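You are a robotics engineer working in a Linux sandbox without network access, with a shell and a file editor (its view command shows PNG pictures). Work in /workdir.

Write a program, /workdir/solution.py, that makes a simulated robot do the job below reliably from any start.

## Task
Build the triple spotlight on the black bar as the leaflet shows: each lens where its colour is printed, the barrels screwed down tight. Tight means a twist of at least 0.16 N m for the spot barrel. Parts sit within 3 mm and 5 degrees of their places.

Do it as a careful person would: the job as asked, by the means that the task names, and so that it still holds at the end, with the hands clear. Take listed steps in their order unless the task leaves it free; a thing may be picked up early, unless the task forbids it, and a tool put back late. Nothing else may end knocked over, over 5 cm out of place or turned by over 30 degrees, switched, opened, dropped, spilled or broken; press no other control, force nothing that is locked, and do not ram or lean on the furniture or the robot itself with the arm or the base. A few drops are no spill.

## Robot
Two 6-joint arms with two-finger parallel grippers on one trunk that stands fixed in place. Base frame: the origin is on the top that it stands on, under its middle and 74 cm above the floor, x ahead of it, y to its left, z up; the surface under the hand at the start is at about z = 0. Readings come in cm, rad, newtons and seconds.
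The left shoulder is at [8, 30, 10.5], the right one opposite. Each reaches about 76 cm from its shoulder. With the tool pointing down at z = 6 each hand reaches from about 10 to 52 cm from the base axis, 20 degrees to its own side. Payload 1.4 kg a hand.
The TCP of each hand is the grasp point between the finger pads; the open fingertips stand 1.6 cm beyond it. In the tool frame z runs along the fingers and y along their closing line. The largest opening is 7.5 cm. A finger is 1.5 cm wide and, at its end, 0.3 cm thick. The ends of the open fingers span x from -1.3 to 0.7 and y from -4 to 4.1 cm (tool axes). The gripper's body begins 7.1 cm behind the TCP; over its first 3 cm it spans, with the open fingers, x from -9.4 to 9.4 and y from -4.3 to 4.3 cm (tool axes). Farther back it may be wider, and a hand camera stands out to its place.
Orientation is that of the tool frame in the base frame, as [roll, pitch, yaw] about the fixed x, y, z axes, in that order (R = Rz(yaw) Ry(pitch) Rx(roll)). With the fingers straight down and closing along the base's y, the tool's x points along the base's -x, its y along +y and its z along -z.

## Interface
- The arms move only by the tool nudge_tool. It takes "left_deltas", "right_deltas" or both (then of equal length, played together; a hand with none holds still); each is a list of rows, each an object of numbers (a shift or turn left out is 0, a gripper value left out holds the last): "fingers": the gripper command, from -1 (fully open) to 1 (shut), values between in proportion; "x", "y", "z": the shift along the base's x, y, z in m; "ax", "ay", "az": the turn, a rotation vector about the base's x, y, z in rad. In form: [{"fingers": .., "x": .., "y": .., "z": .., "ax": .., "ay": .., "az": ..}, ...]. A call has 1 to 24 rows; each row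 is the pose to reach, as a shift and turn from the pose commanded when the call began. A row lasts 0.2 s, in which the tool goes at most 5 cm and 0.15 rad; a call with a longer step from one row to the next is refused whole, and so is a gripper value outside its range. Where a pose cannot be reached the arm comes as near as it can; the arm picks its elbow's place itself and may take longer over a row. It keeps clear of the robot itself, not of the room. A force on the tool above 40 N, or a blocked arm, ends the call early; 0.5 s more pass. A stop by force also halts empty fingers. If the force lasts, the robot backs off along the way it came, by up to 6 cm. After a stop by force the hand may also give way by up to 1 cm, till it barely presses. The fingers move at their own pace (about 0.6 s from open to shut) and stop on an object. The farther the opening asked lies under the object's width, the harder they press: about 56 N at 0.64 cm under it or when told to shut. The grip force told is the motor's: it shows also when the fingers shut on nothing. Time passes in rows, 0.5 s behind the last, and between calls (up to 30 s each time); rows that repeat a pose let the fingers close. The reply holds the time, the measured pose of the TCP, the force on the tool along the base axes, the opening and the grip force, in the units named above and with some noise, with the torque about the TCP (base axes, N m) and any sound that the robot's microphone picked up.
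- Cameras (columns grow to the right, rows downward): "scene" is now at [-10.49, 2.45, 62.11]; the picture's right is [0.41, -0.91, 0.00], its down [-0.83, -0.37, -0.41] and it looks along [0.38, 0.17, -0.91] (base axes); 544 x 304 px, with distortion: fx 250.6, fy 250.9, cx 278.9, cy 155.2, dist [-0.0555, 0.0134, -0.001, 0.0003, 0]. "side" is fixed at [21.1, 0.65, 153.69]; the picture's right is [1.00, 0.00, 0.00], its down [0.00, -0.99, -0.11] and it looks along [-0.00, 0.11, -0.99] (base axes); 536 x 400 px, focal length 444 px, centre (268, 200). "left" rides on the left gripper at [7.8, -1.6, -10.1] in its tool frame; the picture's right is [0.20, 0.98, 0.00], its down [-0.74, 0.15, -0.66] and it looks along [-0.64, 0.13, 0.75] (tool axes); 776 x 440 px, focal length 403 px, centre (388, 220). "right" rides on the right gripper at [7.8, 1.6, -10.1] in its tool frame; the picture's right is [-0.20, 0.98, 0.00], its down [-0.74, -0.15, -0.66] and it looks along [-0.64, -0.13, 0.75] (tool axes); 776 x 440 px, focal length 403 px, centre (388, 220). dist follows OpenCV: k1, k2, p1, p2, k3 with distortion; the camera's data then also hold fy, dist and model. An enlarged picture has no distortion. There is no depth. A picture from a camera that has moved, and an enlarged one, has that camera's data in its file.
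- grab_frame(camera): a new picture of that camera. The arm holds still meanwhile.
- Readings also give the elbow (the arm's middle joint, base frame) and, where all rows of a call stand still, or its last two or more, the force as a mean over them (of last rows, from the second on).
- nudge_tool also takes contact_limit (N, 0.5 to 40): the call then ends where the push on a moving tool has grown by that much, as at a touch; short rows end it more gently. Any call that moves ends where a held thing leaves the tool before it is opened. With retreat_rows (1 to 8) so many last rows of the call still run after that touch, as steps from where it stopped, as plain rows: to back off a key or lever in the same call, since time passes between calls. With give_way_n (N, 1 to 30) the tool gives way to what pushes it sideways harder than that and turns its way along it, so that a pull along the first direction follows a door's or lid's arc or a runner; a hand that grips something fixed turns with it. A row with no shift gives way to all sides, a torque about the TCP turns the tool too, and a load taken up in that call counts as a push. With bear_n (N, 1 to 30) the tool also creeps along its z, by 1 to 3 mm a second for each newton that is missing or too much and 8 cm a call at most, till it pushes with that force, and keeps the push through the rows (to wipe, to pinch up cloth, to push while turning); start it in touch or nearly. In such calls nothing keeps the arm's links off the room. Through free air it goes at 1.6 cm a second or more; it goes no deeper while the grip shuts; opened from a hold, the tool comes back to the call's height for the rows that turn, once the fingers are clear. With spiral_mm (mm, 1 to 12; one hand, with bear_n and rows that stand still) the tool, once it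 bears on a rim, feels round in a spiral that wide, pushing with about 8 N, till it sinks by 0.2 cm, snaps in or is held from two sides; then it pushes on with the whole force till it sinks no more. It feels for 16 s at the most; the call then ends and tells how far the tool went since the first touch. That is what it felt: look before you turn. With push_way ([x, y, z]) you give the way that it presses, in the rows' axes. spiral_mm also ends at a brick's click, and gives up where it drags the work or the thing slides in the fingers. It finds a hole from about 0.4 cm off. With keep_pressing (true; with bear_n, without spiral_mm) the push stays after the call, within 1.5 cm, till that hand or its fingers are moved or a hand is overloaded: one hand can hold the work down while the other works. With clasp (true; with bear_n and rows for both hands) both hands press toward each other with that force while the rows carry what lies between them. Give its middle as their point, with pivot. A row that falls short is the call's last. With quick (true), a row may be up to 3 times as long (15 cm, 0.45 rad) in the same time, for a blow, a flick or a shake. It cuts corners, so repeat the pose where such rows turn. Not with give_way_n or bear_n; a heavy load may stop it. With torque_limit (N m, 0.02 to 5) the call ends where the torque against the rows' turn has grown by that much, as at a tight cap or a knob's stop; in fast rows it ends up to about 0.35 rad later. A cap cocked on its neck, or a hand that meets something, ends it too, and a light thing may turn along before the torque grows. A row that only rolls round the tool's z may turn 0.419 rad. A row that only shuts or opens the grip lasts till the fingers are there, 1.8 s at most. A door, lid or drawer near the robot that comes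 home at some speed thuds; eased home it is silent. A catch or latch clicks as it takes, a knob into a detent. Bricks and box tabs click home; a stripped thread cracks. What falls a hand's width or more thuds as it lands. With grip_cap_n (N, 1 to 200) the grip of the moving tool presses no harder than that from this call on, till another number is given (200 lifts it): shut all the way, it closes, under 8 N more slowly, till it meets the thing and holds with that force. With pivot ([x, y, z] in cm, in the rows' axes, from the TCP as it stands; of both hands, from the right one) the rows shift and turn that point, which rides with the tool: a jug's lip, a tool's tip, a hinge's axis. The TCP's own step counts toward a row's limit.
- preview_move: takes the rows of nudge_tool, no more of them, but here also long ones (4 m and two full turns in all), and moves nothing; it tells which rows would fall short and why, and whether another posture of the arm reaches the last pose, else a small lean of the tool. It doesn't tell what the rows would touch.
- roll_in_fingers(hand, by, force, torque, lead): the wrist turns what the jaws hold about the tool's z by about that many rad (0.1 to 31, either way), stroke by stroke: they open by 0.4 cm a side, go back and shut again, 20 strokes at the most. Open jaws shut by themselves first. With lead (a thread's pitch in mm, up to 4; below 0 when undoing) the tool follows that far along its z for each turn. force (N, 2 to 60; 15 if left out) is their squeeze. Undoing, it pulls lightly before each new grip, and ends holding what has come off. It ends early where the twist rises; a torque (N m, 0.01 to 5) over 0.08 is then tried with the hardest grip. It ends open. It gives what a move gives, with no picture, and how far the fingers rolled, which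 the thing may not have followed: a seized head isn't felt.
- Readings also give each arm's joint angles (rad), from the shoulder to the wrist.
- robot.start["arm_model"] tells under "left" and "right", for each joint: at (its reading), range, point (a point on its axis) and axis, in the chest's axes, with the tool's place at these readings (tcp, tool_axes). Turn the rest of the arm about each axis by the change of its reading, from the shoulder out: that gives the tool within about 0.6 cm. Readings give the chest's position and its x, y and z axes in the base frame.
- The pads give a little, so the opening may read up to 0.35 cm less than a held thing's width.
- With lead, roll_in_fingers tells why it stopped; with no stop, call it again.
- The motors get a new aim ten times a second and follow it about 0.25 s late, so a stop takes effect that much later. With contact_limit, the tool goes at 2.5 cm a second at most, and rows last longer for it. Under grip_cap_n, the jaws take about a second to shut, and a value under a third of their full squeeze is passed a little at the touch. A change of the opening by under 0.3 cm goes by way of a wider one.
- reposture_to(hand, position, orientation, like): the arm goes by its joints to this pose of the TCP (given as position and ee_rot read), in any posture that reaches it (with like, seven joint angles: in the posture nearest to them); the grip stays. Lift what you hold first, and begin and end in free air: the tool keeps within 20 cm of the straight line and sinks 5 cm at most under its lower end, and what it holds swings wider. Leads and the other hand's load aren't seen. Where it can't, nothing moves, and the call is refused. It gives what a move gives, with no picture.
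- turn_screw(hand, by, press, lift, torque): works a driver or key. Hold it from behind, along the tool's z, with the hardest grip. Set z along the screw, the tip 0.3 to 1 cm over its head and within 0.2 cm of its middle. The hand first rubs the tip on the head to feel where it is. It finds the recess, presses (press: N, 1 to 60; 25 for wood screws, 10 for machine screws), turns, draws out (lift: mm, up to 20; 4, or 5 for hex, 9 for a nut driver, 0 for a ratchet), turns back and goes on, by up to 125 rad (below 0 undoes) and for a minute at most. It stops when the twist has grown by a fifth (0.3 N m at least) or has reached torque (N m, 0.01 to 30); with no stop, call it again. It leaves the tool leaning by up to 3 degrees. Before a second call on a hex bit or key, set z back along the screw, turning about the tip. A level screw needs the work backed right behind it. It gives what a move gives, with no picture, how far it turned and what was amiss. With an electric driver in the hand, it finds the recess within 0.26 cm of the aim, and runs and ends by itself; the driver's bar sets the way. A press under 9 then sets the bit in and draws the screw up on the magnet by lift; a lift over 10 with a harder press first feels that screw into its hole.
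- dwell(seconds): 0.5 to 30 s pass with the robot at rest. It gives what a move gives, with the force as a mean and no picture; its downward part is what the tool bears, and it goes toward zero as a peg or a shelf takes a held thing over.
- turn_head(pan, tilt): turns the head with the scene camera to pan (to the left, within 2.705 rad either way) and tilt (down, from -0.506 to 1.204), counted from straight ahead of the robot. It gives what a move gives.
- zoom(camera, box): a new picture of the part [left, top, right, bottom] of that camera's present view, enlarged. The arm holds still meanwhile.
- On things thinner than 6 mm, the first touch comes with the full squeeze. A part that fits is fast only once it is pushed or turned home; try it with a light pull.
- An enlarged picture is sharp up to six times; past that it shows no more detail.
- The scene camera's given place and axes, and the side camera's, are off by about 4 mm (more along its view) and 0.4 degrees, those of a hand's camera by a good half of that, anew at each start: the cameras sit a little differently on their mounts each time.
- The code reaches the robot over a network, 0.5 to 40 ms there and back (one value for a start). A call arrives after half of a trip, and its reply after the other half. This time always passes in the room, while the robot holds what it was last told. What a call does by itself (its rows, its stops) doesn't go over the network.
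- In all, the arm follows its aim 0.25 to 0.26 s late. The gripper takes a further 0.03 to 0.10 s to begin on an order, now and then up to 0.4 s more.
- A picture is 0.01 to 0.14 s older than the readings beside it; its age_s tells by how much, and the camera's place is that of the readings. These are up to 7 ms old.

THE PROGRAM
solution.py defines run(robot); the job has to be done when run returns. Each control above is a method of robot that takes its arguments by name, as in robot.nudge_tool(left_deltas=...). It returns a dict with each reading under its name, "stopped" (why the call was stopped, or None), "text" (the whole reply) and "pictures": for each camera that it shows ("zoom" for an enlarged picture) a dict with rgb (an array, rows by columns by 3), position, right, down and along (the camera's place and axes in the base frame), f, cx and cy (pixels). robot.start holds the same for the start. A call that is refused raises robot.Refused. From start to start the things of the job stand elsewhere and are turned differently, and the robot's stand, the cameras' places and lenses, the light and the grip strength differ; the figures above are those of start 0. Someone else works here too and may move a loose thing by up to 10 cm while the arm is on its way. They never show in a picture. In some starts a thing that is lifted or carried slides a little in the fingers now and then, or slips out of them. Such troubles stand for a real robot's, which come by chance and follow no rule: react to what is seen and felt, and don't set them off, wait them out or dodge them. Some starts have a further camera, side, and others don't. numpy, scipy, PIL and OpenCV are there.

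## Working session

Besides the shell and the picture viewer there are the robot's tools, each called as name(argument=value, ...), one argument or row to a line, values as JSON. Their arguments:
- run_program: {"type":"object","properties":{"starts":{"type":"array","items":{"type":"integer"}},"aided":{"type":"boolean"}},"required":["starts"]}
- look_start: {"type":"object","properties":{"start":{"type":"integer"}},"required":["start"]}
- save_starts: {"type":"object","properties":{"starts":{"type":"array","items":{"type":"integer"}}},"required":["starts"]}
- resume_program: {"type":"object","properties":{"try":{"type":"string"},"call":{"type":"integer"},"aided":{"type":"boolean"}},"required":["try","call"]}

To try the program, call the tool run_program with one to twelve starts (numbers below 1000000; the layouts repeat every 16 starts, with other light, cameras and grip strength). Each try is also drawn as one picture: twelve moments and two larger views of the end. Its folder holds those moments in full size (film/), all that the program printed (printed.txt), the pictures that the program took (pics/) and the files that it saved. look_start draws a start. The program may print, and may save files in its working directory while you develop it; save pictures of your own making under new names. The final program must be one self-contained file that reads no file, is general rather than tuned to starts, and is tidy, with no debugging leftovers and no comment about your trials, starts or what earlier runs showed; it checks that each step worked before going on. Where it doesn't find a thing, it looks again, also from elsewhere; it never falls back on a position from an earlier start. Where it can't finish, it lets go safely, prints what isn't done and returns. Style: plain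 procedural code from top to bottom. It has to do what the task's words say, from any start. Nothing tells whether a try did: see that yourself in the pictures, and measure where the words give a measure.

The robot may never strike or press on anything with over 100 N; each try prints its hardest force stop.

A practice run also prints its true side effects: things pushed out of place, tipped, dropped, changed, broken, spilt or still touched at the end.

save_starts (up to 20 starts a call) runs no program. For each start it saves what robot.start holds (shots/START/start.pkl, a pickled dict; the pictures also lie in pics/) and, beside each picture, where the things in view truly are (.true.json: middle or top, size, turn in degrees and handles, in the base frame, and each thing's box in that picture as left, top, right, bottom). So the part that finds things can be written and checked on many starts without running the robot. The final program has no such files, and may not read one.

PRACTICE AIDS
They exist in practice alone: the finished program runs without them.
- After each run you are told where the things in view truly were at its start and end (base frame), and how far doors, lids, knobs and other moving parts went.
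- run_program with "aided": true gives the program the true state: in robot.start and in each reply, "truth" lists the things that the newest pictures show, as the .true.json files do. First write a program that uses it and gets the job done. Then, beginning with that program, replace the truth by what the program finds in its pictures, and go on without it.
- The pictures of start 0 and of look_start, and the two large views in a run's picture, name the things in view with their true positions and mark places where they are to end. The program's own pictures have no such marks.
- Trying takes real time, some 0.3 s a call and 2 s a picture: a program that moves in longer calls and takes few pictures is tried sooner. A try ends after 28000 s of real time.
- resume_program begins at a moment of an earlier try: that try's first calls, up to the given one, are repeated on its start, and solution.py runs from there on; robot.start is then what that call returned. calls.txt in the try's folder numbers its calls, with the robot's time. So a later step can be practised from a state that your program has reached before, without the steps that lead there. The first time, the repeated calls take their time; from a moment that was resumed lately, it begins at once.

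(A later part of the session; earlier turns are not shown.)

View /workdir/runs/020_start32/film.png

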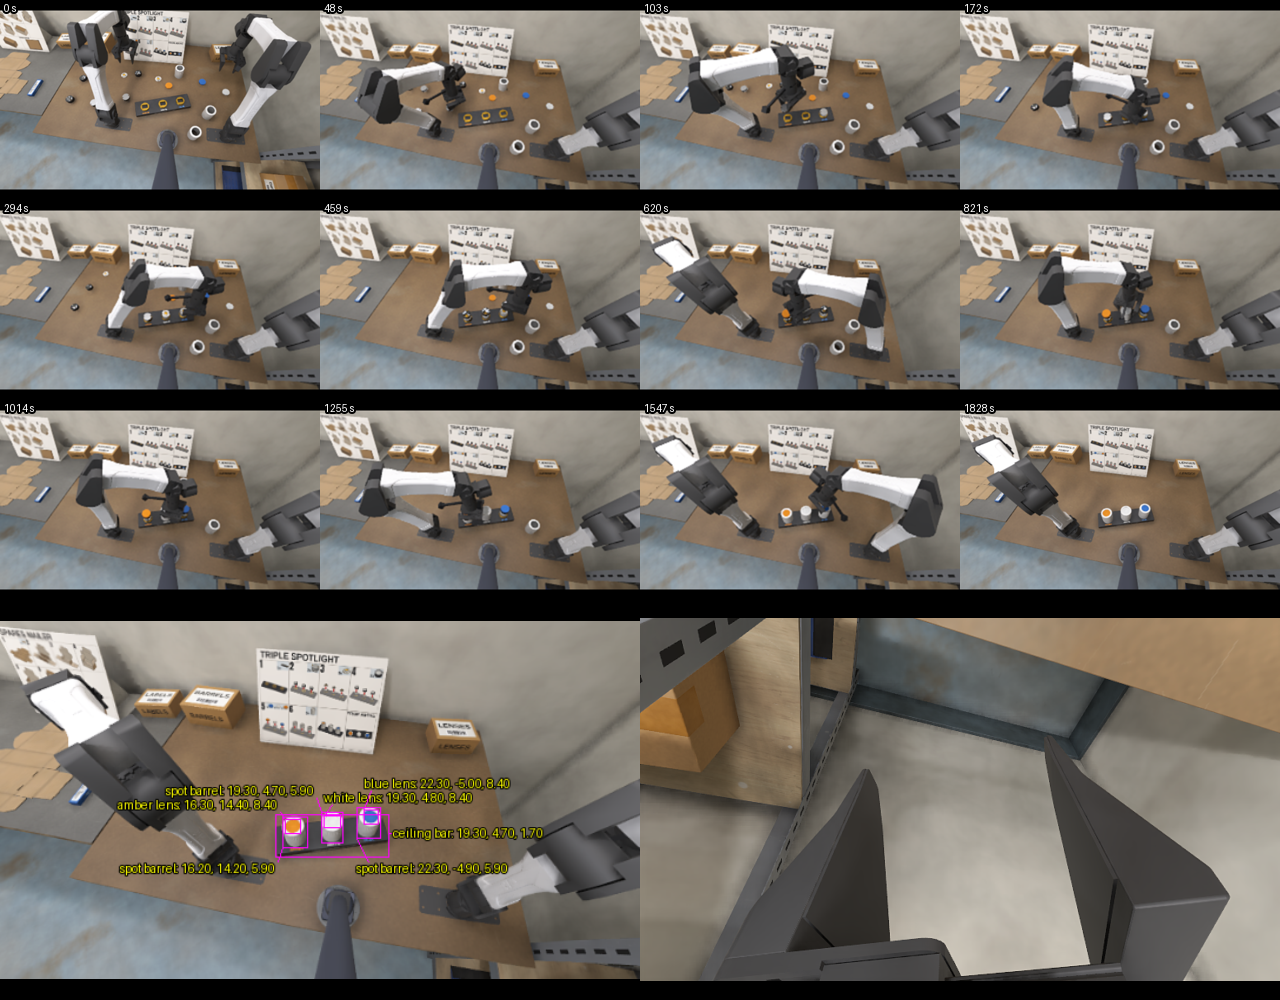

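```bash
cd /workdir/runs/020_start32; wc trace.txt; head -c 14000 trace.txt | cut -c1-220
```

```text
  613 10061 58204 trace.txt
   8  calibrate_mount left True [fingers 0.99]
  10  calibrate_mount right True [fingers 1.00]
  10  withdraw 
  16  survey 
  39  survey [bar 0.97] ['blue', 'white', 'amber'] [196.8  51.2  -0.    0.    0.  107.5] [('barrel', 5, -13), ('barrel', 17, -20), ('barrel', 43, -2), ('lens', 33, -32), ('lens', 39, -18), ('lens', 33, 3), ('sink', 21, 2
  39  approach left ('sink', None) at [21.  26.7] seat 0 spot None cost 0.1 tilt 0 head 5.37->11.39  t=21 real=51
  43   sight_loose True [sink 0.75,sink 0.77] change [ 5.1 -1.9  0.   0.  -0.   1.9] bias [ 0.5  2.3  0.  -1.4]
  43  approach True
  43  pick_up 
  45   sight_loose True [sink 0.72,sink 0.72] change [ 0.2 -0.  -0.  -0.   0.   0.6] bias [ 0.5  2.2  0.  -1.1]
  47   sight_loose True [sink 0.85,sink 0.85] change [ 0.2 -0.   0.   0.  -0.  -0.2] bias [ 0.7  2.1  0.  -1. ]
  48   grip True 4.08
  49  mount 
  51   measure [sink 0.80,bar 0.86] rel [-7.3 11.8 39.3 -0.5  0.5 -2.9] inhand [ 0.  -0.6 -0.2 -0.2  0.1  0.2] bar [-10.2  12.1] bias [ 0.9  2.7 -2.8 -4.5]
  53   measure [sink 0.77,bar 0.86] rel [-0.4  2.  13.9  0.7 -0.3 -0.5] inhand [-0.1  0.   0.2  0.2 -0.  -0.5] bar [-0.5  1.1] bias [ 1.1  2.7 -2.8 -4.1]
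  55   measure [sink 0.73,bar 0.88] rel [ 0.8  0.7 14.6  0.1 -0.3 -0.4] inhand [-0.  -0.   0.  -0.   0.  -0.1] bar [ 0. -0.] bias [ 1.2  2.6 -2.8 -4.4]
  57   measure [sink 0.77,bar 0.94] rel [-0.3  0.3 13.4 -0.3 -0.1 -0. ] inhand [ 0.   0.   0.   0.  -0.   0.1] bar [ 0.1 -0.2] bias [ 1.2  2.5 -2.8 -4. ]
  58   sink_by 0.94 went 0.86 F [-0.7, -0.6, 0.9]
  59   measure [sink 0.76,bar 0.91] rel [-0.2  0.4  4.6 -0.4 -0.1 -0.1] inhand [ 0.1 -0.  -0.1 -0.  -0.  -0. ] bar [-0.3  0.4] bias [ 1.2  2.7 -2.8 -3.8]
  60   sink_by 0.86 went 0.39 F [-0.2, -2.7, 7.6]
  61   measure [sink 0.77,bar 0.93] rel [-0.1  0.4  0.5 -0.4 -0.1  0. ] inhand [ 0.1  0.  -0.1  0.  -0.1  0. ] bar [0.1 0. ] bias [ 1.1  2.8 -2.7 -4.1]
  65   inspect [bar 0.72,sink 0.75,bar 0.89,sink 0.77] [   0.2   -0.3    0.6   -0.8   -0.2 -179.8] bias [ 1.1  2.7 -2.7 -5.7]
  65  approach left ('sink', None) at [14.8 44.1] seat 2 spot None cost 0.1 tilt 0 head 0.13->5.76  t=77 real=115
  69   sight_loose True [sink 0.70,sink 0.70] change [ 4.8 -1.8  0.  -0.  -0.  -0.6] bias [-0.9  4.1 -2.7 -1.5]
  69  approach True
  69  pick_up 
  71   sight_loose True [sink 0.78,sink 0.79] change [-1.5  2.4  0.   0.   0.   0.4] bias [-0.3  2.5 -2.7 -2.4]
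  73   sight_loose True [sink 0.84,sink 0.82] change [-0.2  0.1 -0.   0.   0.  -0.1] bias [-0.3  2.5 -2.7 -2.4]
  74   grip True 4.08
  75  mount 
  78   measure [sink 0.82,bar 0.71] rel [-0.7 -6.7 43.9 -0.7  0.5 -0. ] inhand [-0.1 -0.9  0.2 -0.3  0.4 -0.2] bar [-1.  -1.8] bias [ 0.6  2.6 -2.6 -1.6]
  80   measure [sink 0.79,bar 0.72] rel [-0.4  6.2 11.6  1.6 -0.3 -0.2] inhand [ 0.1 -0.1  0.1 -0.  -0.2  0.2] bar [-0.4  0.4] bias [ 1.3  2.1 -2.9 -2.4]
  82   measure [sink 0.81,bar 0.83] rel [-0.3  0.  12.7 -0.   0.6  0.1] inhand [-0.   0.   0.   0.1  0.  -0.1] bar [ 0.2 -0.3] bias [ 1.1  2.5 -2.7 -1.6]
  83   sink_by 0.87 went 0.76 F [-1.3, -0.6, 0.8]
  84   measure [sink 0.80,bar 0.84] rel [-0.5 -0.2  4.9 -0.2  0.4  0.1] inhand [ 0.   0.  -0.   0.  -0.1 -0. ] bar [-0.5  0.2] bias [ 1.1  2.5 -2.6 -1.5]
  85   sink_by 0.89 went 0.38 F [-0.6, 0.0, 7.5]
  86   measure [sink 0.81,bar 0.87] rel [-0.5 -0.2  0.9 -0.2  0.3  0.1] inhand [ 0.1  0.1 -0.1  0.1 -0.1 -0. ] bar [0.2 0.1] bias [ 1.1  2.6 -2.6 -1.3]
  87   sink_by 0.49 went -0.03 F [1.0, -0.7, 14.1]
  88   measure [sink 0.81,bar 0.89] rel [-0.4 -0.2  0.7 -0.2  0.2  0. ] inhand [ 0.   0.   0.   0.  -0.1 -0. ] bar [0.  0.2] bias [ 1.   2.6 -2.6 -1.3]
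  92   inspect [bar 0.77,sink 0.76,bar 0.88,sink 0.75] [   0.6    0.2    1.6   -0.3   -0.8 -179.9] bias [ 0.9  2.2 -2.7 -2.1]
  92  approach left ('sink', None) at [31.8 48.1] seat 1 spot None cost 0.2 tilt 0 head 1.31->4.32  t=120 real=179
  96   sight_loose True [sink 0.70,sink 0.67] change [-7.5  8.9  0.   0.  -0.   1.1] bias [-0.3  1.6 -2.8 -1.1]
  96  approach True
  96  pick_up 
  98   sight_loose True [sink 0.77,sink 0.80] change [ 1.1 -1.8  0.  -0.  -0.  -0.2] bias [-1.6  2.2 -2.8 -0.6]
 100   sight_loose True [sink 0.82,sink 0.83] change [-0.3  0.   0.  -0.   0.  -0.3] bias [-1.1  2.4 -2.8 -1.1]
 101   grip True 4.11
 102  mount 
 106   measure [sink 0.80,bar 0.88] rel [-1.4 -5.  39.6 -0.7 -0.2  0.2] inhand [ 0.4 -0.1 -0.7 -0.4 -0.1  0.4] bar [1.3 4. ] bias [-0.2  2.7 -2.4 -5.2]
 108   measure [sink 0.77,bar 0.92] rel [-0.1 -1.  15.6  0.1  0.1 -0. ] inhand [ 0.1 -0.   0.1  0.1  0.  -0.1] bar [-0.  -0.7] bias [ 0.1  2.7 -2.7 -4.5]
 110   measure [sink 0.80,bar 0.95] rel [-0.3 -0.5 13.3  0.2  0.1  0.3] inhand [-0.1  0.  -0.   0.   0.1  0. ] bar [0.3 0.1] bias [ 0.1  2.7 -2.8 -4.7]
 112   measure [sink 0.78,bar 0.94] rel [-0.2 -0.5 13.   0.2  0.   0.1] inhand [-0.  -0.   0.  -0.1  0.1 -0. ] bar [-0.2 -0. ] bias [ 0.2  2.7 -2.8 -4.5]
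 113   sink_by 0.90 went 0.46 F [-1.1, -0.8, 6.7]
 114   measure [sink 0.79,bar 0.96] rel [ 1.5 -0.4  8.3  0.2 -0.1  0.2] inhand [ 0.  0. -0.  0. -0.  0.] bar [-0.1 -0.1] bias [ 0.1  2.7 -2.8 -4.5]
 118   measure [sink 0.78,bar 0.94] rel [-1.9 -0.4 12.4 -0.   0.4 -0.3] inhand [ 0. -0.  0. -0.  0.  0.] bar [ 0.1 -0.1] bias [ 0.3  2.7 -2.8 -4.5]
 120   measure [sink 0.79,bar 0.94] rel [-0.1 -1.4 12.1  0.4  0.2  0.1] inhand [ 0.   0.  -0.   0.1 -0.  -0. ] bar [ 0.1 -0. ] bias [ 0.1  2.7 -2.8 -4.9]
 122   measure [sink 0.79,bar 0.96] rel [ 0.4 -0.6 13.3 -0.  -0.   0.2] inhand [-0.1  0.  -0.  -0.   0.1  0. ] bar [-0.   0.1] bias [ 0.1  2.7 -2.7 -4.7]
 124   measure [sink 0.79,bar 0.96] rel [ 0.7 -0.6 12.2 -0.1 -0.1 -0.2] inhand [ 0.  -0.   0.  -0.1  0.  -0. ] bar [-0.2  0.1] bias [ 0.1  2.7 -2.8 -4.6]
 125   send left {'bear_n': 8, 'spiral_mm': 3, 'push_way': [0, 0, -1]} F [0.5, -0.5, 10.1] M [0.05, 0.15, 0.02]  ['the left tool went since the first touch: [0.01, 0.0, -0.01]']
 126   measure [sink 0.75,bar 0.96] rel [-0.3  0.  -0.7  0.5  0.6 -0.1] inhand [-0.3  0.3 -0.1  0.6  0.4  0.1] bar [-0.5  2.2] bias [ 0.2  2.7 -2.4 -4.7]
 130   inspect [bar 0.78,sink 0.70,bar 0.95,sink 0.71] [ 0.1 -0.  -0.1  0.9  0.3 -0. ] bias [ 0.4  2.5 -2.7 -5.2]
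 130  approach left ('led', None) at [37.9 33.2] seat 1 spot None cost 0.0 tilt 0 head 0.00->5.50  t=198 real=304
 134   sight_loose True [led 0.88,led 0.88] change [3.6 0.3 0.  0.  0.  0.3] bias [-0.5  2.4 -2.8 -0.9]
 134  approach True
 134  pick_up 
 136   sight_loose True [led 0.89,led 0.89] change [ 0.1 -0.5  0.  -0.   0.  -0.2] bias [-0.2  2.  -2.8  0.1]
 138   sight_loose True [led 0.92,led 0.92] change [-0.1  0.3  0.   0.  -0.   0. ] bias [-0.2  2.  -2.8  0.6]
 139   grip True 3.88
 140  mount 
 142   measure [led 0.85,bar 0.82] rel [-0.3 -2.3 41.   1.9  0.1 -0.1] inhand [-0.3  0.1  0.5 -0.3  0.2  0.2] bar [-2.  -3.1] bias [ 1.6  2.3 -2.7 -4.4]
 144   measure [led 0.84,bar 0.74] rel [ 0.8  3.5 14.2  0.1 -0.3  0.3] inhand [ 0.1  0.1 -0.1  0.1 -0.1  0. ] bar [-0.1  0.5] bias [ 1.4  2.7 -2.6 -2.5]
 146   measure [led 0.83,bar 0.72] rel [ 0.7  1.2 10.9  0.1 -0.1 -0.2] inhand [ 0.  0.  0.  0. -0. -0.] bar [-0.2  0.3] bias [ 1.4  2.9 -2.5 -2.6]
 148   measure [led 0.83,bar 0.73] rel [ 0.4 -0.2 10.4  0.   0.1  0.1] inhand [-0.  0.  0.  0.  0.  0.] bar [ 0.3 -0.2] bias [ 1.5  2.8 -2.6 -3.1]
 149   sink_by 0.84 went 0.80 F [-0.4, 0.7, 1.3]
 150   measure [led 0.84,bar 0.82] rel [ 0.2  0.4  1.1  0.7 -0.5 -0.2] inhand [ 0.   0.  -0.  -0.  -0.1 -0.1] bar [-0.1  0.2] bias [ 2.1  2.2 -2.8 -4.1]
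 151   sink_by 0.51 went 0.15 F [1.0, -1.5, 7.5]
 152   measure [led 0.85,bar 0.82] rel [ 0.2  0.5 -0.8  1.  -0.5 -0.2] inhand [ 0.  0. -0.  0. -0.  0.] bar [-0.1 -0.1] bias [ 2.4  2.2 -2.8 -4.1]
 156   inspect [bar 0.79,led 0.84,bar 0.83,led 0.84] [  -0.1   -0.3   -0.5   -0.5   -2.2 -179.9] bias [ 2.1  2.1 -2.7 -5.2]
 156  approach left ('led', None) at [37.5 10.5] seat 2 spot None cost 0.1 tilt 0 head 5.37->11.91  t=243 real=356
 159   sight_loose True [led 0.89,led 0.89] change [-1.3 -2.4  0.  -0.   0.   1.2] bias [ 0.7  2.5 -2.8 -2.2]
 159  approach False
 159  approach left ('led', None) at [37.9  9.6] seat 0 spot None cost 0.1 tilt 0 head 6.15->11.00  t=248 real=362
 162   sight_loose True [led 0.87,led 0.87] change [ 0.  -0.8  0.   0.  -0.   0.8] bias [-0.1  2.5 -2.8 -2.1]
 162  approach True
 162  pick_up 
 164   sight_loose True [led 0.89,led 0.89] change [ 1.   0.2 -0.  -0.   0.   0.3] bias [ 0.3  2.2 -2.8 -1. ]
 166   sight_loose True [led 0.90,led 0.90] change [-0.3 -0.3 -0.   0.   0.   0. ] bias [ 0.3  2.2 -2.8 -0.8]
 167   grip True 3.88
 168  mount 
 171   measure [led 0.83,bar 0.86] rel [ 2.6  3.4 41.8  0.3 -0.1  0.2] inhand [0.6 1.5 0.7 0.  0.1 0.3] bar [0.7 0.5] bias [ 1.5  2.8 -2.7 -5. ]
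 173   measure [led 0.89,bar 0.78] rel [-0.4  2.6  8.7 -0.3  0.8 -0. ] inhand [ 0.1 -0.  -0.1 -0.  -0.1 -0.1] bar [-0.7  0.7] bias [ 1.5  3.2 -2.9 -5.2]
 175   measure [led 0.88,bar 0.76] rel [-0.3  0.5  7.  -0.2  0.5  0.3] inhand [-0.  -0.   0.  -0.  -0.   0.1] bar [-0.1 -0.4] bias [ 1.5  3.4 -2.8 -5.9]
 177   measure [led 0.86,bar 0.75] rel [ 0.3  0.8  9.8 -0.1  0.2  0.2] inhand [ 0.  0. -0.  0.  0. -0.] bar [0.1 0.1] bias [ 1.5  3.5 -2.7 -5.9]
 179   measure [led 0.87,bar 0.75] rel [ 0.1  0.2 11.9 -0.1  0.2  0.1] inhand [ 0. -0. -0. -0. -0.  0.] bar [ 0.  -0.2] bias [ 1.5  3.4 -2.7 -6. ]
 180   sink_by 0.99 went 0.94 F [1.5, -4.6, 1.5]
 181   measure [led 0.88,bar 0.83] rel [-0.1  1.   2.3 -0.4 -0.6  0.1] inhand [ 0.   0.  -0.   0.  -0.1 -0. ] bar [-0.7  0.4] bias [ 1.1  2.9 -2.8 -5.9]
 182   sink_by 0.63 went 0.17 F [1.7, -5.0, 3.0]
 183   measure [led 0.85,bar 0.89] rel [-0.9  1.2  0.7 -0.3 -0.9  0.1] inhand [-0.   0.   0.   0.   0.   0.1] bar [0.2 0.4] bias [ 1.2  2.9 -2.8 -5.8]
 184   sink_by 0.47 went 0.05 F [1.2, -4.0, 4.3]
 185   measure [led 0.83,bar 0.88] rel [-1.2  1.3  0.7 -0.4 -1.3  0.1] inhand [-0.   0.  -0.   0.   0.1  0. ] bar [-0.1  0.1] bias [ 1.1  2.9 -2.8 -5.3]
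 189   inspect [bar 0.72,led 0.86,bar 0.90,led 0.85] [   0.9   -0.9    0.6   -0.3   -0.3 -179.6] bias [ 1.1  2.5 -2.8 -5.4]
 189  approach left ('led', None) at [46.  53.9] seat 2 spot None cost 0.1 tilt 0 head 5.63->11.52  t=294 real=416
 193   sight_loose True [led 0.91,led 0.91] change [ 3.4 -0.4  0.   0.   0.  -0.1] bias [-0.2  2.4 -2.8 -2.7]
 193  approach True
 193  pick_up 
 195   sight_loose True [led 0.88,led 0.88] change [-0.5  0.2 -0.   0.   0.  -0. ] bias [-0.6  2.5 -2.8 -3.6]
 197   sight_loose True [led 0.92,led 0.92] change [-0.4  0.2 -0.   0.  -0.   0. ] bias [-0.6  2.4 -2.8 -2.5]
 198   grip True 3.88
 199  mount 
 202   measure [led 0.83,bar 0.84] rel [-1.5  0.7 42.2  2.4  0.4  0.5] inhand [-0.   0.5  0.6  0.1  0.1  0.2] bar [-1.6 -0.5] bias [ 1.4  2.1 -2.6 -3. ]
 204   measure [led 0.87,bar 0.78] rel [-0.   2.4 11.4  0.4  0.5 -0.4] inhand [ 0.1  0.1 -0.1  0.  -0.1  0. ] bar [0.2 0.1] bias [ 1.6  2.5 -2.8 -1.8]
 206   measure [led 0.86,bar 0.72] rel [-0.3  1.5 10.4  0.2 -0.  -0.1] inhand [ 0.  0. -0.  0.  0.  0.] bar [0.1 0.1] bias [ 1.8  2.6 -2.8 -1.5]
 208   measure [led 0.84,bar 0.74] rel [-0.1  0.  10.9  0.1 -0.   0. ] inhand [ 0.  0. -0. -0. -0. -0.] bar [-0.4 -0.1] bias [ 1.9  2.6 -2.8 -1.4]
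 209   sink_by 0.89 went 0.85 F [-1.2, 0.0, 0.9]
 210   measure [led 0.82,bar 0.78] rel [-0.4  0.1  1.2  0.  -0.7  0.1] inhand [-0. -0.  0. -0. -0.  0.] bar [-0.   0.2] bias [ 1.8  2.  -2.8 -2.3]
 211   sink_by 0.52 went 0.08 F [0.4, -0.8, 8.3]
 212   measure [led 0.82,bar 0.74] rel [-0.4  0.5  0.4 -0.1 -0.6 -0.1] inhand [ 0.   0.  -0.1  0.  -0.  -0. ] bar [-0.2  0.4] bias [ 1.6  2.2 -2.7 -2. ]
 216   inspect [bar 0.77,led 0.91,bar 0.81,led 0.91] [   0.3   -0.3    0.3   -0.5   -1.7 -179.9] bias [ 1.8  1.9 -2.8 -3.2]
 216  approach left ('cup', None) at [31.1 58.7] seat 2 spot None cost 0.0 tilt 0 head 0.79->5.24  t=339 real=471
 220   sight_loose True [cup 0.95,cup 0.95] change [ 5.3 -5.4  0.  -0.  -0.   0.1] bias [-1.2  3.3 -2.9 -1.7]
 220  approach True
 220  pick_up 
 222   sight_loose True [cup 0.91,cup 0.91] change [-1.6  3.9  0.   0.  -0.  -0. ] bias [-1.2  2.7 -2.9 -1.4]
 224   sight_loose True [cup 0.89,cup 0.90] change [-0.1  0.3 -0.   0.   0.   0. ] bias [-1.1  2.7 -2.9 -1.6]
 226   sight_loose True [cup 0.91,cup 0.92] change [-0.4 -0.1  0.  -0.   0.   0. ] bias [-1.1  2.8 -2.9 -1.2]
 227   grip True 4.35
 228  mount 
 231   measure [cup 0.82,bar 0.83] rel [ 3.  -1.9 43.2  1.9 -0.2  0.6] inhand [ 0.6  0.2  0.4 -0.3 -0.2 -0. ] bar [-0.4 -0.6] bias [ 1.8  2.5 -2.5 -3.7]
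 233   measure [cup 0.85,bar 0.77] rel [-3.9  4.   9.   0.7  0.8 -0.4] inhand [-0.1 -0.2  0.4 -0.1  0.   0. ] bar [0.3 0.4] bias [ 1.9  2.2 -2.7 -2.1]
 235   measure [cup 0.83,bar 0.74] rel [-1.9  1.2  5.8 -0.1  0.3  0.2] inhand [-0.1 -0.2  0.2 -0.1  0.1  0. ] bar [-0.1 -0.1] bias [ 2.   2.1 -2.7 -2.4]
 237   measure [cup 0.81,bar 0.74] rel [-0.8  0.5  6.9  0.   0.1  0.1] inhand [-0.1 -0.   0.1  0.   0.1  0. ] bar [-0.3  0.3] bias [ 2.   2.1 -2.7 -2.3]
 239   measure [cup 0.86,bar 0.77] rel [-0.3  0.1  7.5 -0.3 -0.1 -0.2] inhand [-0.  -0.1  0.  -0.1 -0.1  0. ] bar [ 0.2 -0.1] bias [ 1.9  2.1 -2.7 -2.4]
 240   sink_by 0.85 went 0.72 F [-0.4, -0.4, 2.4]
 241   measure [cup 0.82,bar 0.77] rel [-1.1 -0.5  0.7 -0.5  0.2 -0.3] inhand [-0.  0.  0.  0. -0.  0.] bar [0.  0.2] bias [ 2.   2.4 -2.8 -1.6]
 242   sink_by 0.47 went 0.02 F [0.4, -0.8, 7.6]
 243   measure [cup 0.83,bar 0.76] rel [-1.4 -0.1  0.2 -0.4  0.1 -0.1] inhand [-0. -0.  0. -0.  0.  0.] bar [ 0. -0.] bias [ 2.   2.3 -2.7 -1.8]
 247   inspect [bar 0.75,cup 0.79,bar 0.79,cup 0.79] [  0.9  -0.2   0.3  -0.2   1.2 147.3] bias [ 1.6  2.4 -2.9 -2.8]
 247  approach left ('cup', None) at [39.9 23.9] seat 1 spot None cost 0.0 tilt 0 head 6.02->11.39  t=389 real=530
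 250   sight_loose True [cup 0.99,cup 0.99] change [ 4.1 -4.3  0.   0.  -0.  -0. ] bias [-0.1  2.9 -2.9 -0.3]
 250  approach True
 250  pick_up 
 252   sight_loose True [cup 0.93,cup 0.91] change [ 0.9 -1.2  0.  -0.   0.  -0. ] bias [ 
```

```bash
cd /workdir/runs/020_start32; grep -n "approach l\|approach r\|!!\|end t" trace.txt | cut -c1-170; sed -n '/screw_down/,$p' trace.txt | head -120 | cut -c1-200
```

```text
6:  39  approach left ('sink', None) at [21.  26.7] seat 0 spot None cost 0.1 tilt 0 head 5.37->11.39  t=21 real=51
23:  65  approach left ('sink', None) at [14.8 44.1] seat 2 spot None cost 0.1 tilt 0 head 0.13->5.76  t=77 real=115
41:  92  approach left ('sink', None) at [31.8 48.1] seat 1 spot None cost 0.2 tilt 0 head 1.31->4.32  t=120 real=179
62: 130  approach left ('led', None) at [37.9 33.2] seat 1 spot None cost 0.0 tilt 0 head 0.00->5.50  t=198 real=304
79: 156  approach left ('led', None) at [37.5 10.5] seat 2 spot None cost 0.1 tilt 0 head 5.37->11.91  t=243 real=356
82: 159  approach left ('led', None) at [37.9  9.6] seat 0 spot None cost 0.1 tilt 0 head 6.15->11.00  t=248 real=362
102: 189  approach left ('led', None) at [46.  53.9] seat 2 spot None cost 0.1 tilt 0 head 5.63->11.52  t=294 real=416
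119: 216  approach left ('cup', None) at [31.1 58.7] seat 2 spot None cost 0.0 tilt 0 head 0.79->5.24  t=339 real=471
138: 247  approach left ('cup', None) at [39.9 23.9] seat 1 spot None cost 0.0 tilt 0 head 6.02->11.39  t=389 real=530
154: 272  approach left ('cup', None) at [15.4 60.1] seat 0 spot None cost 0.1 tilt 0 head 1.18->4.45  t=428 real=579
172: 301  approach right ('lens', 'blue') at [ 39.1 -18. ] seat 0 spot None cost 0.0 tilt 0 head 0.39->1.05  t=476 real=654
177: 310   !! pick_up a lens was lost from sight []
181: 339  approach left ('lens', 'amber') at [33.2  3.2] seat 2 spot None cost 0.2 tilt 0 head 5.63->11.39  t=514 real=730
200: 369  approach right ('lens', 'white') at [ 33.2 -32.4] seat 1 spot None cost 0.1 tilt 0 head 6.15->8.64  t=575 real=816
214: 393  approach right ('lens', 'blue') at [ 40.3 -11.5] seat 0 spot None cost 0.2 tilt 0 head 5.50->8.12  t=622 real=892
236: 431  approach left ('barrel', None) at [  5.2 -12.7] seat 1 spot None cost 0.4 tilt 0.1 head 3.27->5.24  t=703 real=1045
371: 625  approach left ('barrel', None) at [43.  -2.6] seat 2 spot None cost 0.7 tilt 0.2 head 5.50->11.52  t=1100 real=1709
502: 819  approach right ('barrel', None) at [ 17. -20.] seat 0 spot None cost 0.8 tilt 0.2 head 0.00->0.92  t=1497 real=2473
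613: 980  end t=1828 real=3083
 476  screw_down 
 476   plan_strokes ('left', np.float64(0.1), np.float64(6.152285613280012), np.float64(4.188790204786391))
 478   inspect [bar 0.69,barrel 0.88,bar 0.66,barrel 0.87] [-0.6 -0.2  3.  -0.5 -0.1 -0. ] bias [ 0.5  3.1 -2.6 -6.9]
 480   inspect [bar 0.67,barrel 0.65,bar 0.69,barrel 0.65] [-0.8  0.3  3.9 -0.4 -0.1 -0. ] bias [ 0.5  3.3 -2.4 -5.7]
 481   grip True 5.47
 482    send left {'torque_limit': 0.25} F [-2.1, 1.7, 3.7] M [0.35, 0.01, 0.1]  
 483    send left {'torque_limit': 0.25} F [-0.8, 4.1, 1.4] M [-0.13, 0.12, 0.06]  
 484    send left {'torque_limit': 0.25} F [2.9, -4.0, 4.9] M [-0.02, 0.19, 0.1]  
 485    send left {'torque_limit': 0.25} F [1.5, -2.6, 4.9] M [-0.1, 0.19, 0.06]  
 486    send left {'torque_limit': 0.25} F [2.3, -5.1, 5.6] M [0.17, 0.5, 0.08]  
 486   stroke (56, False) 0.08
 491   inspect [bar 0.66,barrel 0.67,bar 0.68,barrel 0.67] [-0.8  0.3  3.4 -0.3 -0.1 -0. ] bias [ 0.4  3.3 -2.4 -6. ]
 493   inspect [bar 0.67,barrel 0.67,bar 0.67,barrel 0.68] [-0.9 -0.1  2.5 -0.1 -0.2 -0. ] bias [ 0.5  3.2 -2.4 -5.9]
 494   grip True 5.47
 495    send left {'torque_limit': 0.25} F [-2.1, 2.0, 1.0] M [0.25, -0.14, 0.06]  
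 496    send left {'torque_limit': 0.25} F [-1.8, 3.9, 2.0] M [0.06, 0.14, 0.1]  
 497    send left {'torque_limit': 0.25} F [1.8, -3.0, 3.9] M [-0.1, 0.03, 0.07]  
 498    send left {'torque_limit': 0.25} F [0.8, -3.3, 3.1] M [-0.11, -0.03, 0.11]  
 499    send left {'torque_limit': 0.25} F [1.5, -3.6, 4.0] M [0.26, 0.18, 0.06]  
 499   stroke (56, False) 0.06
 504   inspect [bar 0.66,barrel 0.70,bar 0.65,barrel 0.69] [-0.8 -0.1  2.1 -0.2 -0.3 -0. ] bias [ 0.5  3.3 -2.4 -5.7]
 506   inspect [bar 0.67,barrel 0.66,bar 0.68,barrel 0.66] [-0.8  0.3  2.9 -0.3 -0.2 -0. ] bias [ 0.4  3.3 -2.3 -5.6]
 507   grip True 5.47
 508    send left {'torque_limit': 0.25} F [-0.5, 2.5, 0.5] M [0.01, 0.06, 0.08]  
 509    send left {'torque_limit': 0.25} F [-0.9, 3.7, 1.1] M [-0.03, 0.24, 0.09]  
 510    send left {'torque_limit': 0.25} F [3.5, -4.5, 3.3] M [0.11, 0.45, 0.06]  
 511    send left {'torque_limit': 0.25} F [2.0, -2.5, 3.3] M [-0.01, 0.26, 0.1]  
 512    send left {'torque_limit': 0.25} F [3.2, -5.5, 2.8] M [0.49, 0.48, 0.06]  
 512   stroke (56, False) 0.06
 517   inspect [bar 0.65,barrel 0.72,bar 0.67,barrel 0.72] [-0.8  0.1  1.7 -0.1 -0.2 -0. ] bias [ 0.3  3.3 -2.4 -5.7]
 519   inspect [bar 0.67,barrel 0.65,bar 0.67,barrel 0.65] [-0.8  0.3  2.5 -0.3 -0.1 -0. ] bias [ 0.4  3.3 -2.3 -5.7]
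 520   grip True 5.47
 521    send left {'torque_limit': 0.25} F [-2.1, 2.6, 1.4] M [0.26, -0.03, 0.13]  
 522    send left {'torque_limit': 0.25} F [-0.5, 3.3, 1.0] M [-0.03, 0.1, 0.09]  
 523    send left {'torque_limit': 0.25} F [2.4, -3.2, 1.6] M [-0.05, 0.31, 0.07]  
 524    send left {'torque_limit': 0.25} F [1.0, -2.4, 3.0] M [-0.13, 0.07, 0.06]  
 525    send left {'torque_limit': 0.25} F [2.5, -4.1, 2.7] M [0.33, 0.2, 0.06]  
 525   stroke (56, False) 0.06
 530   inspect [bar 0.66,barrel 0.66,bar 0.67,barrel 0.65] [-0.8  0.3  2.  -0.3 -0.1 -0. ] bias [ 0.4  3.3 -2.4 -5.8]
 532   inspect [bar 0.68,barrel 0.69,bar 0.68,barrel 0.69] [-0.9  0.   1.2 -0.1 -0.2 -0. ] bias [ 0.4  3.3 -2.3 -5.7]
 533   grip True 5.47
 534    send left {'torque_limit': 0.25} F [-2.3, 4.9, 2.5] M [-0.1, -0.09, 0.12]  
 535    send left {'torque_limit': 0.25} F [-1.2, 3.9, 2.4] M [0.03, 0.26, 0.06]  
 536    send left {'torque_limit': 0.25} F [2.4, -2.1, 3.6] M [-0.12, 0.34, 0.07]  
 537    send left {'torque_limit': 0.25} F [1.3, -2.1, 2.8] M [-0.02, 0.24, 0.04]  
 538    send left {'torque_limit': 0.25} F [1.9, -3.0, 4.3] M [0.26, 0.39, 0.05]  
 538   stroke (56, False) 0.05
 543   inspect [bar 0.67,barrel 0.65,bar 0.66,barrel 0.66] [-0.8  0.2  1.5 -0.3  0.   0. ] bias [ 0.4  3.2 -2.5 -5.8]
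 545   inspect [bar 0.66,barrel 0.69,bar 0.66,barrel 0.69] [-0.9  0.1  0.7 -0.1 -0.1 -0. ] bias [ 0.4  3.2 -2.4 -5.7]
 546   grip True 5.47
 547    send left {'torque_limit': 0.25} F [-1.1, 3.3, 2.2] M [0.2, 0.01, 0.06]  
 548    send left {'torque_limit': 0.25} F [-1.9, 3.5, 0.4] M [0.12, -0.02, 0.09]  
 549    send left {'torque_limit': 0.25} F [2.8, -3.4, 4.8] M [0.08, 0.32, 0.09]  
 550    send left {'torque_limit': 0.25} F [2.6, -3.0, 3.9] M [0.07, 0.25, 0.08]  
 551    send left {'torque_limit': 0.25} F [2.4, -3.9, 3.8] M [0.15, 0.32, 0.08]  
 551   stroke (56, False) 0.08
 556   inspect [bar 0.66,barrel 0.64,bar 0.64,barrel 0.65] [-0.8  0.2  1.  -0.3 -0.1  0. ] bias [ 0.4  3.2 -2.4 -6. ]
 558   inspect [bar 0.66,barrel 0.65,bar 0.66,barrel 0.65] [-0.8  0.3  1.1 -0.4 -0.1 -0. ] bias [ 0.4  3.2 -2.4 -5.7]
 559   grip True 5.47
 560    send left {'torque_limit': 0.25} F [-0.4, 3.5, 1.8] M [0.06, 0.09, 0.06]  
 561    send left {'torque_limit': 0.25} F [-1.7, 4.3, 2.2] M [-0.01, 0.16, 0.09]  
 562    send left {'torque_limit': 0.25} F [2.1, -2.1, 3.4] M [-0.09, 0.02, 0.08]  
 563    send left {'torque_limit': 0.25} F [1.3, -4.3, 3.7] M [0.09, 0.13, 0.06]  
 564    send left {'torque_limit': 0.25} F [2.8, -3.1, 4.8] M [0.38, 0.37, 0.04]  
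 564   stroke (56, False) 0.04
 569   inspect [bar 0.68,barrel 0.66,bar 0.70,barrel 0.67] [-0.8  0.2  0.5 -0.3 -0.1  0. ] bias [ 0.4  3.2 -2.4 -6. ]
 571   inspect [bar 0.67,barrel 0.64,bar 0.66,barrel 0.64] [-0.9  0.4  0.7 -0.4 -0.1 -0. ] bias [ 0.4  3.3 -2.4 -5.6]
 572   grip True 5.47
 573    send left {'torque_limit': 0.25} F [-1.8, 4.4, 2.3] M [-0.02, -0.13, 0.05]  
 574    send left {'torque_limit': 0.25} F [-1.9, 3.0, 1.8] M [0.04, 0.08, 0.08]  
 575    send left {'torque_limit': 0.25} F [2.4, -3.6, 4.1] M [0.02, 0.3, 0.08]  
 576    send left {'torque_limit': 0.25} F [0.9, -3.0, 3.6] M [-0.12, 0.01, 0.1]  
 577    send left {'torque_limit': 0.25} F [0.9, -2.0, 4.5] M [-0.05, 0.07, 0.09]  
 577   stroke (56, False) 0.09
 582   inspect [bar 0.67,barrel 0.66,bar 0.67,barrel 0.66] [-0.8  0.1  0.2 -0.5 -0.1 -0. ] bias [ 0.5  3.3 -2.4 -5.8]
 584   inspect [bar 0.65,barrel 0.69,bar 0.65,barrel 0.69] [-0.8  0.2  0.1 -0.4 -0.1 -0. ] bias [ 0.4  3.3 -2.4 -5.8]
 585   grip True 5.51
 586    send left {'torque_limit': 0.25} F [-1.3, 3.0, 0.9] M [0.08, 0.07, 0.06]  
 587    send left {'torque_limit': 0.25} F [-2.0, 3.7, 0.4] M [-0.05, 0.09, 0.09]  
 588    send left {'torque_limit': 0.25} F [2.0, -2.2, 2.1] M [-0.09, 0.06, 0.07]  
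 589    send left {'torque_limit': 0.25} F [1.6, -3.2, 3.0] M [0.01, 0.11, 0.06]  
 590    send left {'torque_limit': 0.25} F [1.2, -4.1, 1.6] M [0.28, 0.19, 0.07]  
 590   stroke (56, False) 0.07
 595   inspect [bar 0.67,barrel 0.70,bar 0.67,barrel 0.69] [-0.8  0.2 -0.4 -0.3 -0.1  0. ] bias [ 0.4  3.3 -2.4 -5.9]
 597   inspect [bar 0.67,barrel 0.67,bar 0.68,barrel 0.67] [-0.9  0.3 -0.3 -0.3 -0.1 -0. ] bias [ 0.3  3.3 -2.3 -5.7]
 598   grip True 5.47
 599    send left {'torque_limit': 0.25} F [-3.0, 3.5, 1.7] M [0.15, -0.03, 0.1]  
 600    send left {'torque_limit': 0.25} F [-1.3, 2.6, 1.0] M [0.06, 0.1, 0.1]  
 601    send left {'torque_limit': 0.25} F [1.4, -2.7, 2.1] M [0.03, 0.0, 0.35]  
 602    send left {'torque_limit': 0.25} F [0.4, 0.0, 0.6] M [-0.03, 0.17, 0.1] stopped in row 3 (left hand): the torque grew by the amount asked; the commanded pose is now the measured one ['stopped 
 603    send left {'torque_limit': 0.25} F [-0.7, 0.6, 0.4] M [0.03, 0.02, -0.06] stopped in row 3 (left hand): the torque grew by the amount asked; the commanded pose is now the measured one ['stoppe
 604    send left {'torque_limit': 0.25} F [-0.1, 0.6, 1.1] M [0.01, 0.12, -0.04] stopped in row 3 (left hand): the torque grew by the amount asked; the commanded pose is now the measured one ['stoppe
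 605    send left {'torque_limit': 0.25} F [-1.0, -0.6, 0.5] M [0.01, 0.05, 0.05] stopped in row 3 (left hand): the torque grew by the amount asked; the commanded pose is now the measured one ['stoppe
 606    send left {'torque_limit': 0.25} F [0.3, 0.5, -0.4] M [0.03, 0.28, -0.16] stopped in row 3 (left hand): the torque grew by the amount asked; the commanded pose is now the measured one ['stoppe
 607    send left {'torque_limit': 0.25} F [0.3, 0.2, 0.9] M [-0.07, 0.25, 0.08] stopped in row 3 (left hand): the torque grew by the amount asked; the commanded pose is now the measured one ['stopped
 608    send left {'torque_limit': 0.25} F [-0.1, 0.0, 1.3] M [0.06, 0.2, -0.12] stopped in row 3 (left hand): the torque grew by the amount asked; the commanded pose is now the measured one ['stopped
 609    send left {'torque_limit': 0.25} F [-0.3, 0.5, 0.5] M [0.03, 0.1, -0.24] stopped in row 3 (left hand): the torque grew by the amount asked; the commanded pose is now the measured one ['stopped
 610    send left {'torque_limit': 0.25} F [0.5, 0.6, 9.6] M [0.0, 0.37, 0.06]  
 611    send left {'torque_limit': 0.25} F [-0.2, 0.1, 0.0] M [0.06, 0.19, -0.29] stopped in row 3 (left hand): the torque grew by the amount asked; the commanded pose is now the measured one ['stoppe
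 612    send left {'torque_limit': 0.25} F [-0.2, 0.7, 9.1] M [-0.03, 0.36, 0.13]  
 613    send left {'torque_limit': 0.25} F [-0.5, 0.7, 0.1] M [0.06, 0.07, -0.34] stopped in row 3 (left hand): the torque grew by the amount asked; the commanded pose is now the measured one ['stoppe
 614    send left {'torque_limit': 0.25} F [1.1, 0.9, 7.4] M [-0.01, 0.32, -0.07]  
 615    send left {'torque_limit': 0.25} F [-0.6, 0.6, 0.3] M [-0.01, 0.11, -0.27] stopped in row 3 (left hand): the torque grew by the amount asked; the commanded pose is now the measured one ['stopp
 616    send left {'torque_limit': 0.25} F [-0.5, 0.6, 6.9] M [0.0, 0.29, 0.13]  
 617    send left {'torque_limit': 0.25} F [-1.5, 0.4, 0.6] M [0.05, 0.02, -0.23] stopped in row 4 (left hand): the torque grew by the amount asked; the commanded pose is now the measured one ['stoppe
 618    send left {'torque_limit': 0.25} F [1.1, -2.0, 9.5] M [0.08, 0.43, 0.11]  
 619    send left {'torque_limit': 0.25} F [-1.2, 0.6, 0.3] M [0.05, 0.09, -0.04] stopped in row 4 (left hand): the torque grew by the amount asked; the commanded pose is now the measured one ['stoppe
 620    send left {'torque_limit': 0.25} F [-0.6, 0.1, 0.5] M [0.05, 0.04, -0.12] stopped in row 3 (left hand): the torque grew by the amount asked; the commanded pose is now the measured one ['stoppe
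 621    send left {'torque_limit': 0.25} F [1.1, -4.1, 2.8] M [0.08, 0.12, 0.5]  
 621   stroke (56, True) 0.5
 625   inspect [bar 0.68,barrel 0.68,bar 0.77,barrel 0.68] [ 0.5  0.3  0.7 -0.3  0.  -0. ] bias [ 2.1  3.2 -2.6 -6.3]
 625  approach left ('barrel', None) at [43.  -2.6] seat 2 spot None cost 0.7 tilt 0.2 head 5.50->11.52  t=1100 real=1709
 628   sight_loose True [barrel 0.68,barrel 0.68] change [ 0.4 -2.   0.   0.  -0.  -0.2] bias [ 1.2  2.5 -2.6 -5.9]
 628  approach True
 628  pick_up 
 630   sight_loose True [barrel 0.64,barrel 0.64] change [ 0.7 -2.5  0.  -0.  -0.   0. ] bias [ 1.   3.7 -2.6 -7.7]
 632   sight_loose True [barrel 0.60,barrel 0.61] change [-1.3  0.8  0.  -0.  -0.   0. ] bias [ 1.   3.9 -2.6 -7. ]
 634   sight_loose True [barrel 0.61,barrel 0.62] change [ 0.2 -0.2 -0.  -0.   0.  -0. ] bias [ 1.   4.  -2.6 -6.9]
 636   sight_loose True [barrel 0.62,barrel 0.62] change [0.1 0.1 0.  0.  0.  0. ] bias [ 1.   3.9 -2.6 -7.1]
 638   sight_loose True [barrel 0.62,barrel 0.62] change [-0.1  0.1 -0.   0.  -0.   0. ] bias [ 1.   4.  -2.6 -7. ]
```

```bash
cd /workdir/runs/020_start32; grep -B8 -A3 '!! sight\|!! pick' trace.txt | cut -c1-200; awk '$1>=455 && $1<=490' trace.txt | cut -c1-200; tail -30 trace.txt | cut -c1-200; ls -la --time-style=full-iso | head -8; ls -la --time-style=full-iso film.png trace.txt; du -sh .; df -h /workdir | tail -1
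```

```text
 296   sink_by 0.51 went 0.22 F [1.8, -4.2, 2.2]
 297   measure [cup 0.83,bar 0.60] rel [-0.5  0.2 -1.   0.4  0.3  0.7] inhand [-0.   0.  -0.   0.1  0.   0. ] bar [ 0.1 -0. ] bias [ 2.5  4.4 -1.6 -7.6]
 301   inspect [bar 0.72,cup 0.88,bar 0.74,cup 0.88] [ 1.  -1.1 -0.  -0.2  0.1 80.7] bias [ 1.3  2.7 -2.7 -5.6]
 301  approach right ('lens', 'blue') at [ 39.1 -18. ] seat 0 spot None cost 0.0 tilt 0 head 0.39->1.05  t=476 real=654
 308   sight_loose True [lens 0.79,lens 0.80] change [ 3.2  0.9  0.  -0.   0.  -0.3] bias [ 0.1 -2.5  0.  -1.6]
 308  approach True
 308  pick_up 
 310   sight_loose False [lens 0.04,lens 0.04] change [ 0.  0.  0. -0. -0.  0.] bias [ 0.1 -2.5  0.  -1.6]
 310   !! pick_up a lens was lost from sight []
 310  withdraw 
 316  survey 
 339  survey [bar 0.79] ['blue', 'white', 'amber'] [197.2  51.2  -0.    0.    0.  107.4] [('barrel', 5, -13), ('barrel', 17, -20), ('barrel', 43, -3), ('lens', 33, -32), ('lens', 40, -11), ('lens', 33
 456   measure [barrel 0.68,barrel 0.68,barrel 0.67,bar 0.71] rel [ 0.6 -1.4 72.7 -0.7 -0.2 -0.7] inhand [ 0.1  0.1  0.1 -0.  -0.1 -0. ] bar [-1.   0.8] bias [ 1.1  2.5 -2.7 -8.3]
 458   measure [barrel 0.67,barrel 0.68,barrel 0.67,bar 0.72] rel [ 0.1  0.6 72.6 -1.1  0.1 -0.4] inhand [ 0. -0.  0. -0. -0. -0.] bar [-0.7 -1.6] bias [ 1.9  2.3 -2.9 -6.5]
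 459   sink_by 1.66 went 1.71 F [0.8, -3.7, 0.4]
 460   measure [barrel 0.64,barrel 0.65,barrel 0.63,bar 0.80] rel [ 2.  -0.3 55.8 -0.8 -0.5 -0.4] inhand [-0.1 -0.  -0.1  0.1  0.1  0. ] bar [0.  1.3] bias [ 1.6  3.  -2.9 -5.6]
 462   measure [barrel 0.64,barrel 0.67,barrel 0.66,bar 0.89] rel [ 2.8 -0.7 34.3  0.7 -0.3  0.2] inhand [-0.1 -0.  -0.  -0.   0.   0. ] bar [-0.8  1.1] bias [ 1.2  3.3 -2.8 -5.2]
 464   measure [barrel 0.70,barrel 0.71,barrel 0.72,bar 0.85] rel [-0.6 -1.4 19.7  0.5  0.8 -0.1] inhand [-0.   0.   0.1 -0.   0.  -0. ] bar [-0.3  0.9] bias [ 1.   3.1 -2.8 -4.2]
 466   measure [barrel 0.68,barrel 0.67,barrel 0.68,bar 0.86] rel [-0.  -0.9 15.2 -0.2  0.5 -0.1] inhand [ 0.  0. -0.  0. -0. -0.] bar [-0.9 -0.1] bias [ 1.1  3.  -2.8 -4.2]
 468   measure [barrel 0.70,bar 0.84] rel [-0.4 -1.1 15.6 -0.2  0.   0.2] inhand [ 0.  0.  0.  0. -0. -0.] bar [-0.2  0.2] bias [ 1.1  2.9 -2.8 -3.9]
 470   measure [barrel 0.69,barrel 0.69,barrel 0.69,bar 0.89] rel [ 1.   0.5 14.5  0.  -0.2  0.1] inhand [-0. -0.  0. -0.  0.  0.] bar [ 0.1 -0.4] bias [ 1.2  2.9 -2.8 -4. ]
 471   sink_by 1.55 went 0.99 F [-0.8, -0.7, 8.9]
 472   measure [barrel 0.68,barrel 0.68,barrel 0.69,bar 0.75] rel [ 1.3 -0.3  4.5 -0.1  0.4  0.1] inhand [-0.8 -0.1 -0.2 -0.1  0.8  0. ] bar [-0.7  0.3] bias [ 1.1  2.9 -2.8 -3.8]
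 476   inspect [bar 0.74,barrel 0.74,bar 0.72,barrel 0.72] [ 1.3 -0.1  4.5 -0.   0.5  5.4] bias [ 1.   2.9 -2.9 -4.9]
 476  screw_down 
 476   plan_strokes ('left', np.float64(0.1), np.float64(6.152285613280012), np.float64(4.188790204786391))
 478   inspect [bar 0.69,barrel 0.88,bar 0.66,barrel 0.87] [-0.6 -0.2  3.  -0.5 -0.1 -0. ] bias [ 0.5  3.1 -2.6 -6.9]
 480   inspect [bar 0.67,barrel 0.65,bar 0.69,barrel 0.65] [-0.8  0.3  3.9 -0.4 -0.1 -0. ] bias [ 0.5  3.3 -2.4 -5.7]
 481   grip True 5.47
 482    send left {'torque_limit': 0.25} F [-2.1, 1.7, 3.7] M [0.35, 0.01, 0.1]  
 483    send left {'torque_limit': 0.25} F [-0.8, 4.1, 1.4] M [-0.13, 0.12, 0.06]  
 484    send left {'torque_limit': 0.25} F [2.9, -4.0, 4.9] M [-0.02, 0.19, 0.1]  
 485    send left {'torque_limit': 0.25} F [1.5, -2.6, 4.9] M [-0.1, 0.19, 0.06]  
 486    send left {'torque_limit': 0.25} F [2.3, -5.1, 5.6] M [0.17, 0.5, 0.08]  
 486   stroke (56, False) 0.08
 935    send right {'torque_limit': 0.25} F [-2.6, -2.1, 1.5] M [-0.17, -0.14, 0.08]  
 936    send right {'torque_limit': 0.25} F [-1.8, -0.8, 2.1] M [-0.13, -0.03, 0.1]  
 937    send right {'torque_limit': 0.25} F [-1.7, 0.3, 1.9] M [-0.36, -0.03, 0.12]  
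 937   stroke (56, False) 0.12
 942   inspect [bar 0.76,barrel 0.78,bar 0.80,barrel 0.77] [-0.4 -0.2  0.9 -0.2 -0.1 -0. ] bias [-0.4 -2.  -0.9 -2.2]
 943   grip True 5.54
 944    send right {'torque_limit': 0.25} F [1.9, 1.9, 3.4] M [0.1, 0.07, 0.1]  
 945    send right {'torque_limit': 0.25} F [1.4, 3.0, 3.5] M [-0.16, -0.04, 0.06]  
 946    send right {'torque_limit': 0.25} F [-3.1, -3.2, 0.2] M [0.04, -0.17, 0.11]  
 947    send right {'torque_limit': 0.25} F [-2.8, -1.6, 0.9] M [-0.19, -0.05, 0.1]  
 948    send right {'torque_limit': 0.25} F [-2.8, -2.2, 0.3] M [-0.02, -0.12, 0.11]  
 948   stroke (56, False) 0.11
 953   inspect [bar 0.75,barrel 0.68,bar 0.80,barrel 0.68] [-0.7 -0.2  0.9 -0.3 -1.1 -0. ] bias [-0.4 -2.  -0.9 -1.9]
 955   inspect [bar 0.77,barrel 0.68,bar 0.81,barrel 0.67] [-0.3 -0.2  0.9 -0.2 -1.1 -0. ] bias [-0.4 -1.9 -0.9 -2. ]
 956   grip True 5.54
 957    send right {'torque_limit': 0.25} F [2.3, 1.7, 2.3] M [0.05, 0.25, 0.05]  
 958    send right {'torque_limit': 0.25} F [1.0, 1.7, 1.3] M [-0.01, -0.01, 0.1]  
 959    send right {'torque_limit': 0.25} F [-2.9, -2.2, 0.0] M [0.03, -0.11, 0.35]  
 960    send right {'torque_limit': 0.25} F [1.8, 2.4, 2.9] M [-0.02, 0.08, 0.37]  
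 961    send right {'torque_limit': 0.25} F [-0.3, -0.6, 7.0] M [-0.03, -0.02, 0.35]  
 962    send right {'torque_limit': 0.25} F [-0.1, 0.1, 5.0] M [-0.02, 0.1, 0.36]  
 963    send right {'torque_limit': 0.25} F [-0.4, -1.7, 6.3] M [0.11, 0.04, 0.38]  
 964    send right {'torque_limit': 0.25} F [1.2, -0.8, 5.4] M [0.1, 0.06, 0.31]  
 965    send right {'torque_limit': 0.25} F [-0.9, -1.9, 6.4] M [0.14, 0.06, 0.33]  
 966    send right {'torque_limit': 0.25} F [-0.6, -1.9, 6.1] M [0.11, 0.06, 0.44]  
 966   stroke (43, True) 0.44
 970   inspect [bar 0.65,barrel 0.66,bar 0.75,barrel 0.67] [-0.3 -0.7  2.  -0.5  0.5 -0. ] bias [-0.4 -1.  -0.  -1.2]
 970  withdraw 
 976  withdraw 
 980  end t=1828 real=3083
total 50768
drwxr-xr-x  4 agent agent    12288 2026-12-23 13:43:40.607678501 +0000 .
drwxr-xr-x 42 agent agent     4096 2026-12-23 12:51:17.323563616 +0000 ..
-rw-r--r--  1 agent agent    20967 1970-01-01 00:00:00.000000000 +0000 calls.txt
drwxr-xr-x  2 agent agent     4096 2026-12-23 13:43:40.287678489 +0000 film
-rw-r--r--  1 agent agent  1355483 1970-01-01 00:00:00.000000000 +0000 film.png
-rw-r--r--  1 agent agent 39268444 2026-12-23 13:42:41.111676326 +0000 log.pkl
-rw-r--r--  1 agent agent    39294 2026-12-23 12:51:31.644098817 +0000 o0008.jpg
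-rw-r--r-- 1 agent agent 1355483 1970-01-01 00:00:00.000000000 +0000 film.png
-rw-r--r-- 1 agent agent   58204 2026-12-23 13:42:41.119676327 +0000 trace.txt
171M	.
/dev/vda        252G  2.5G   79G   4% /
```

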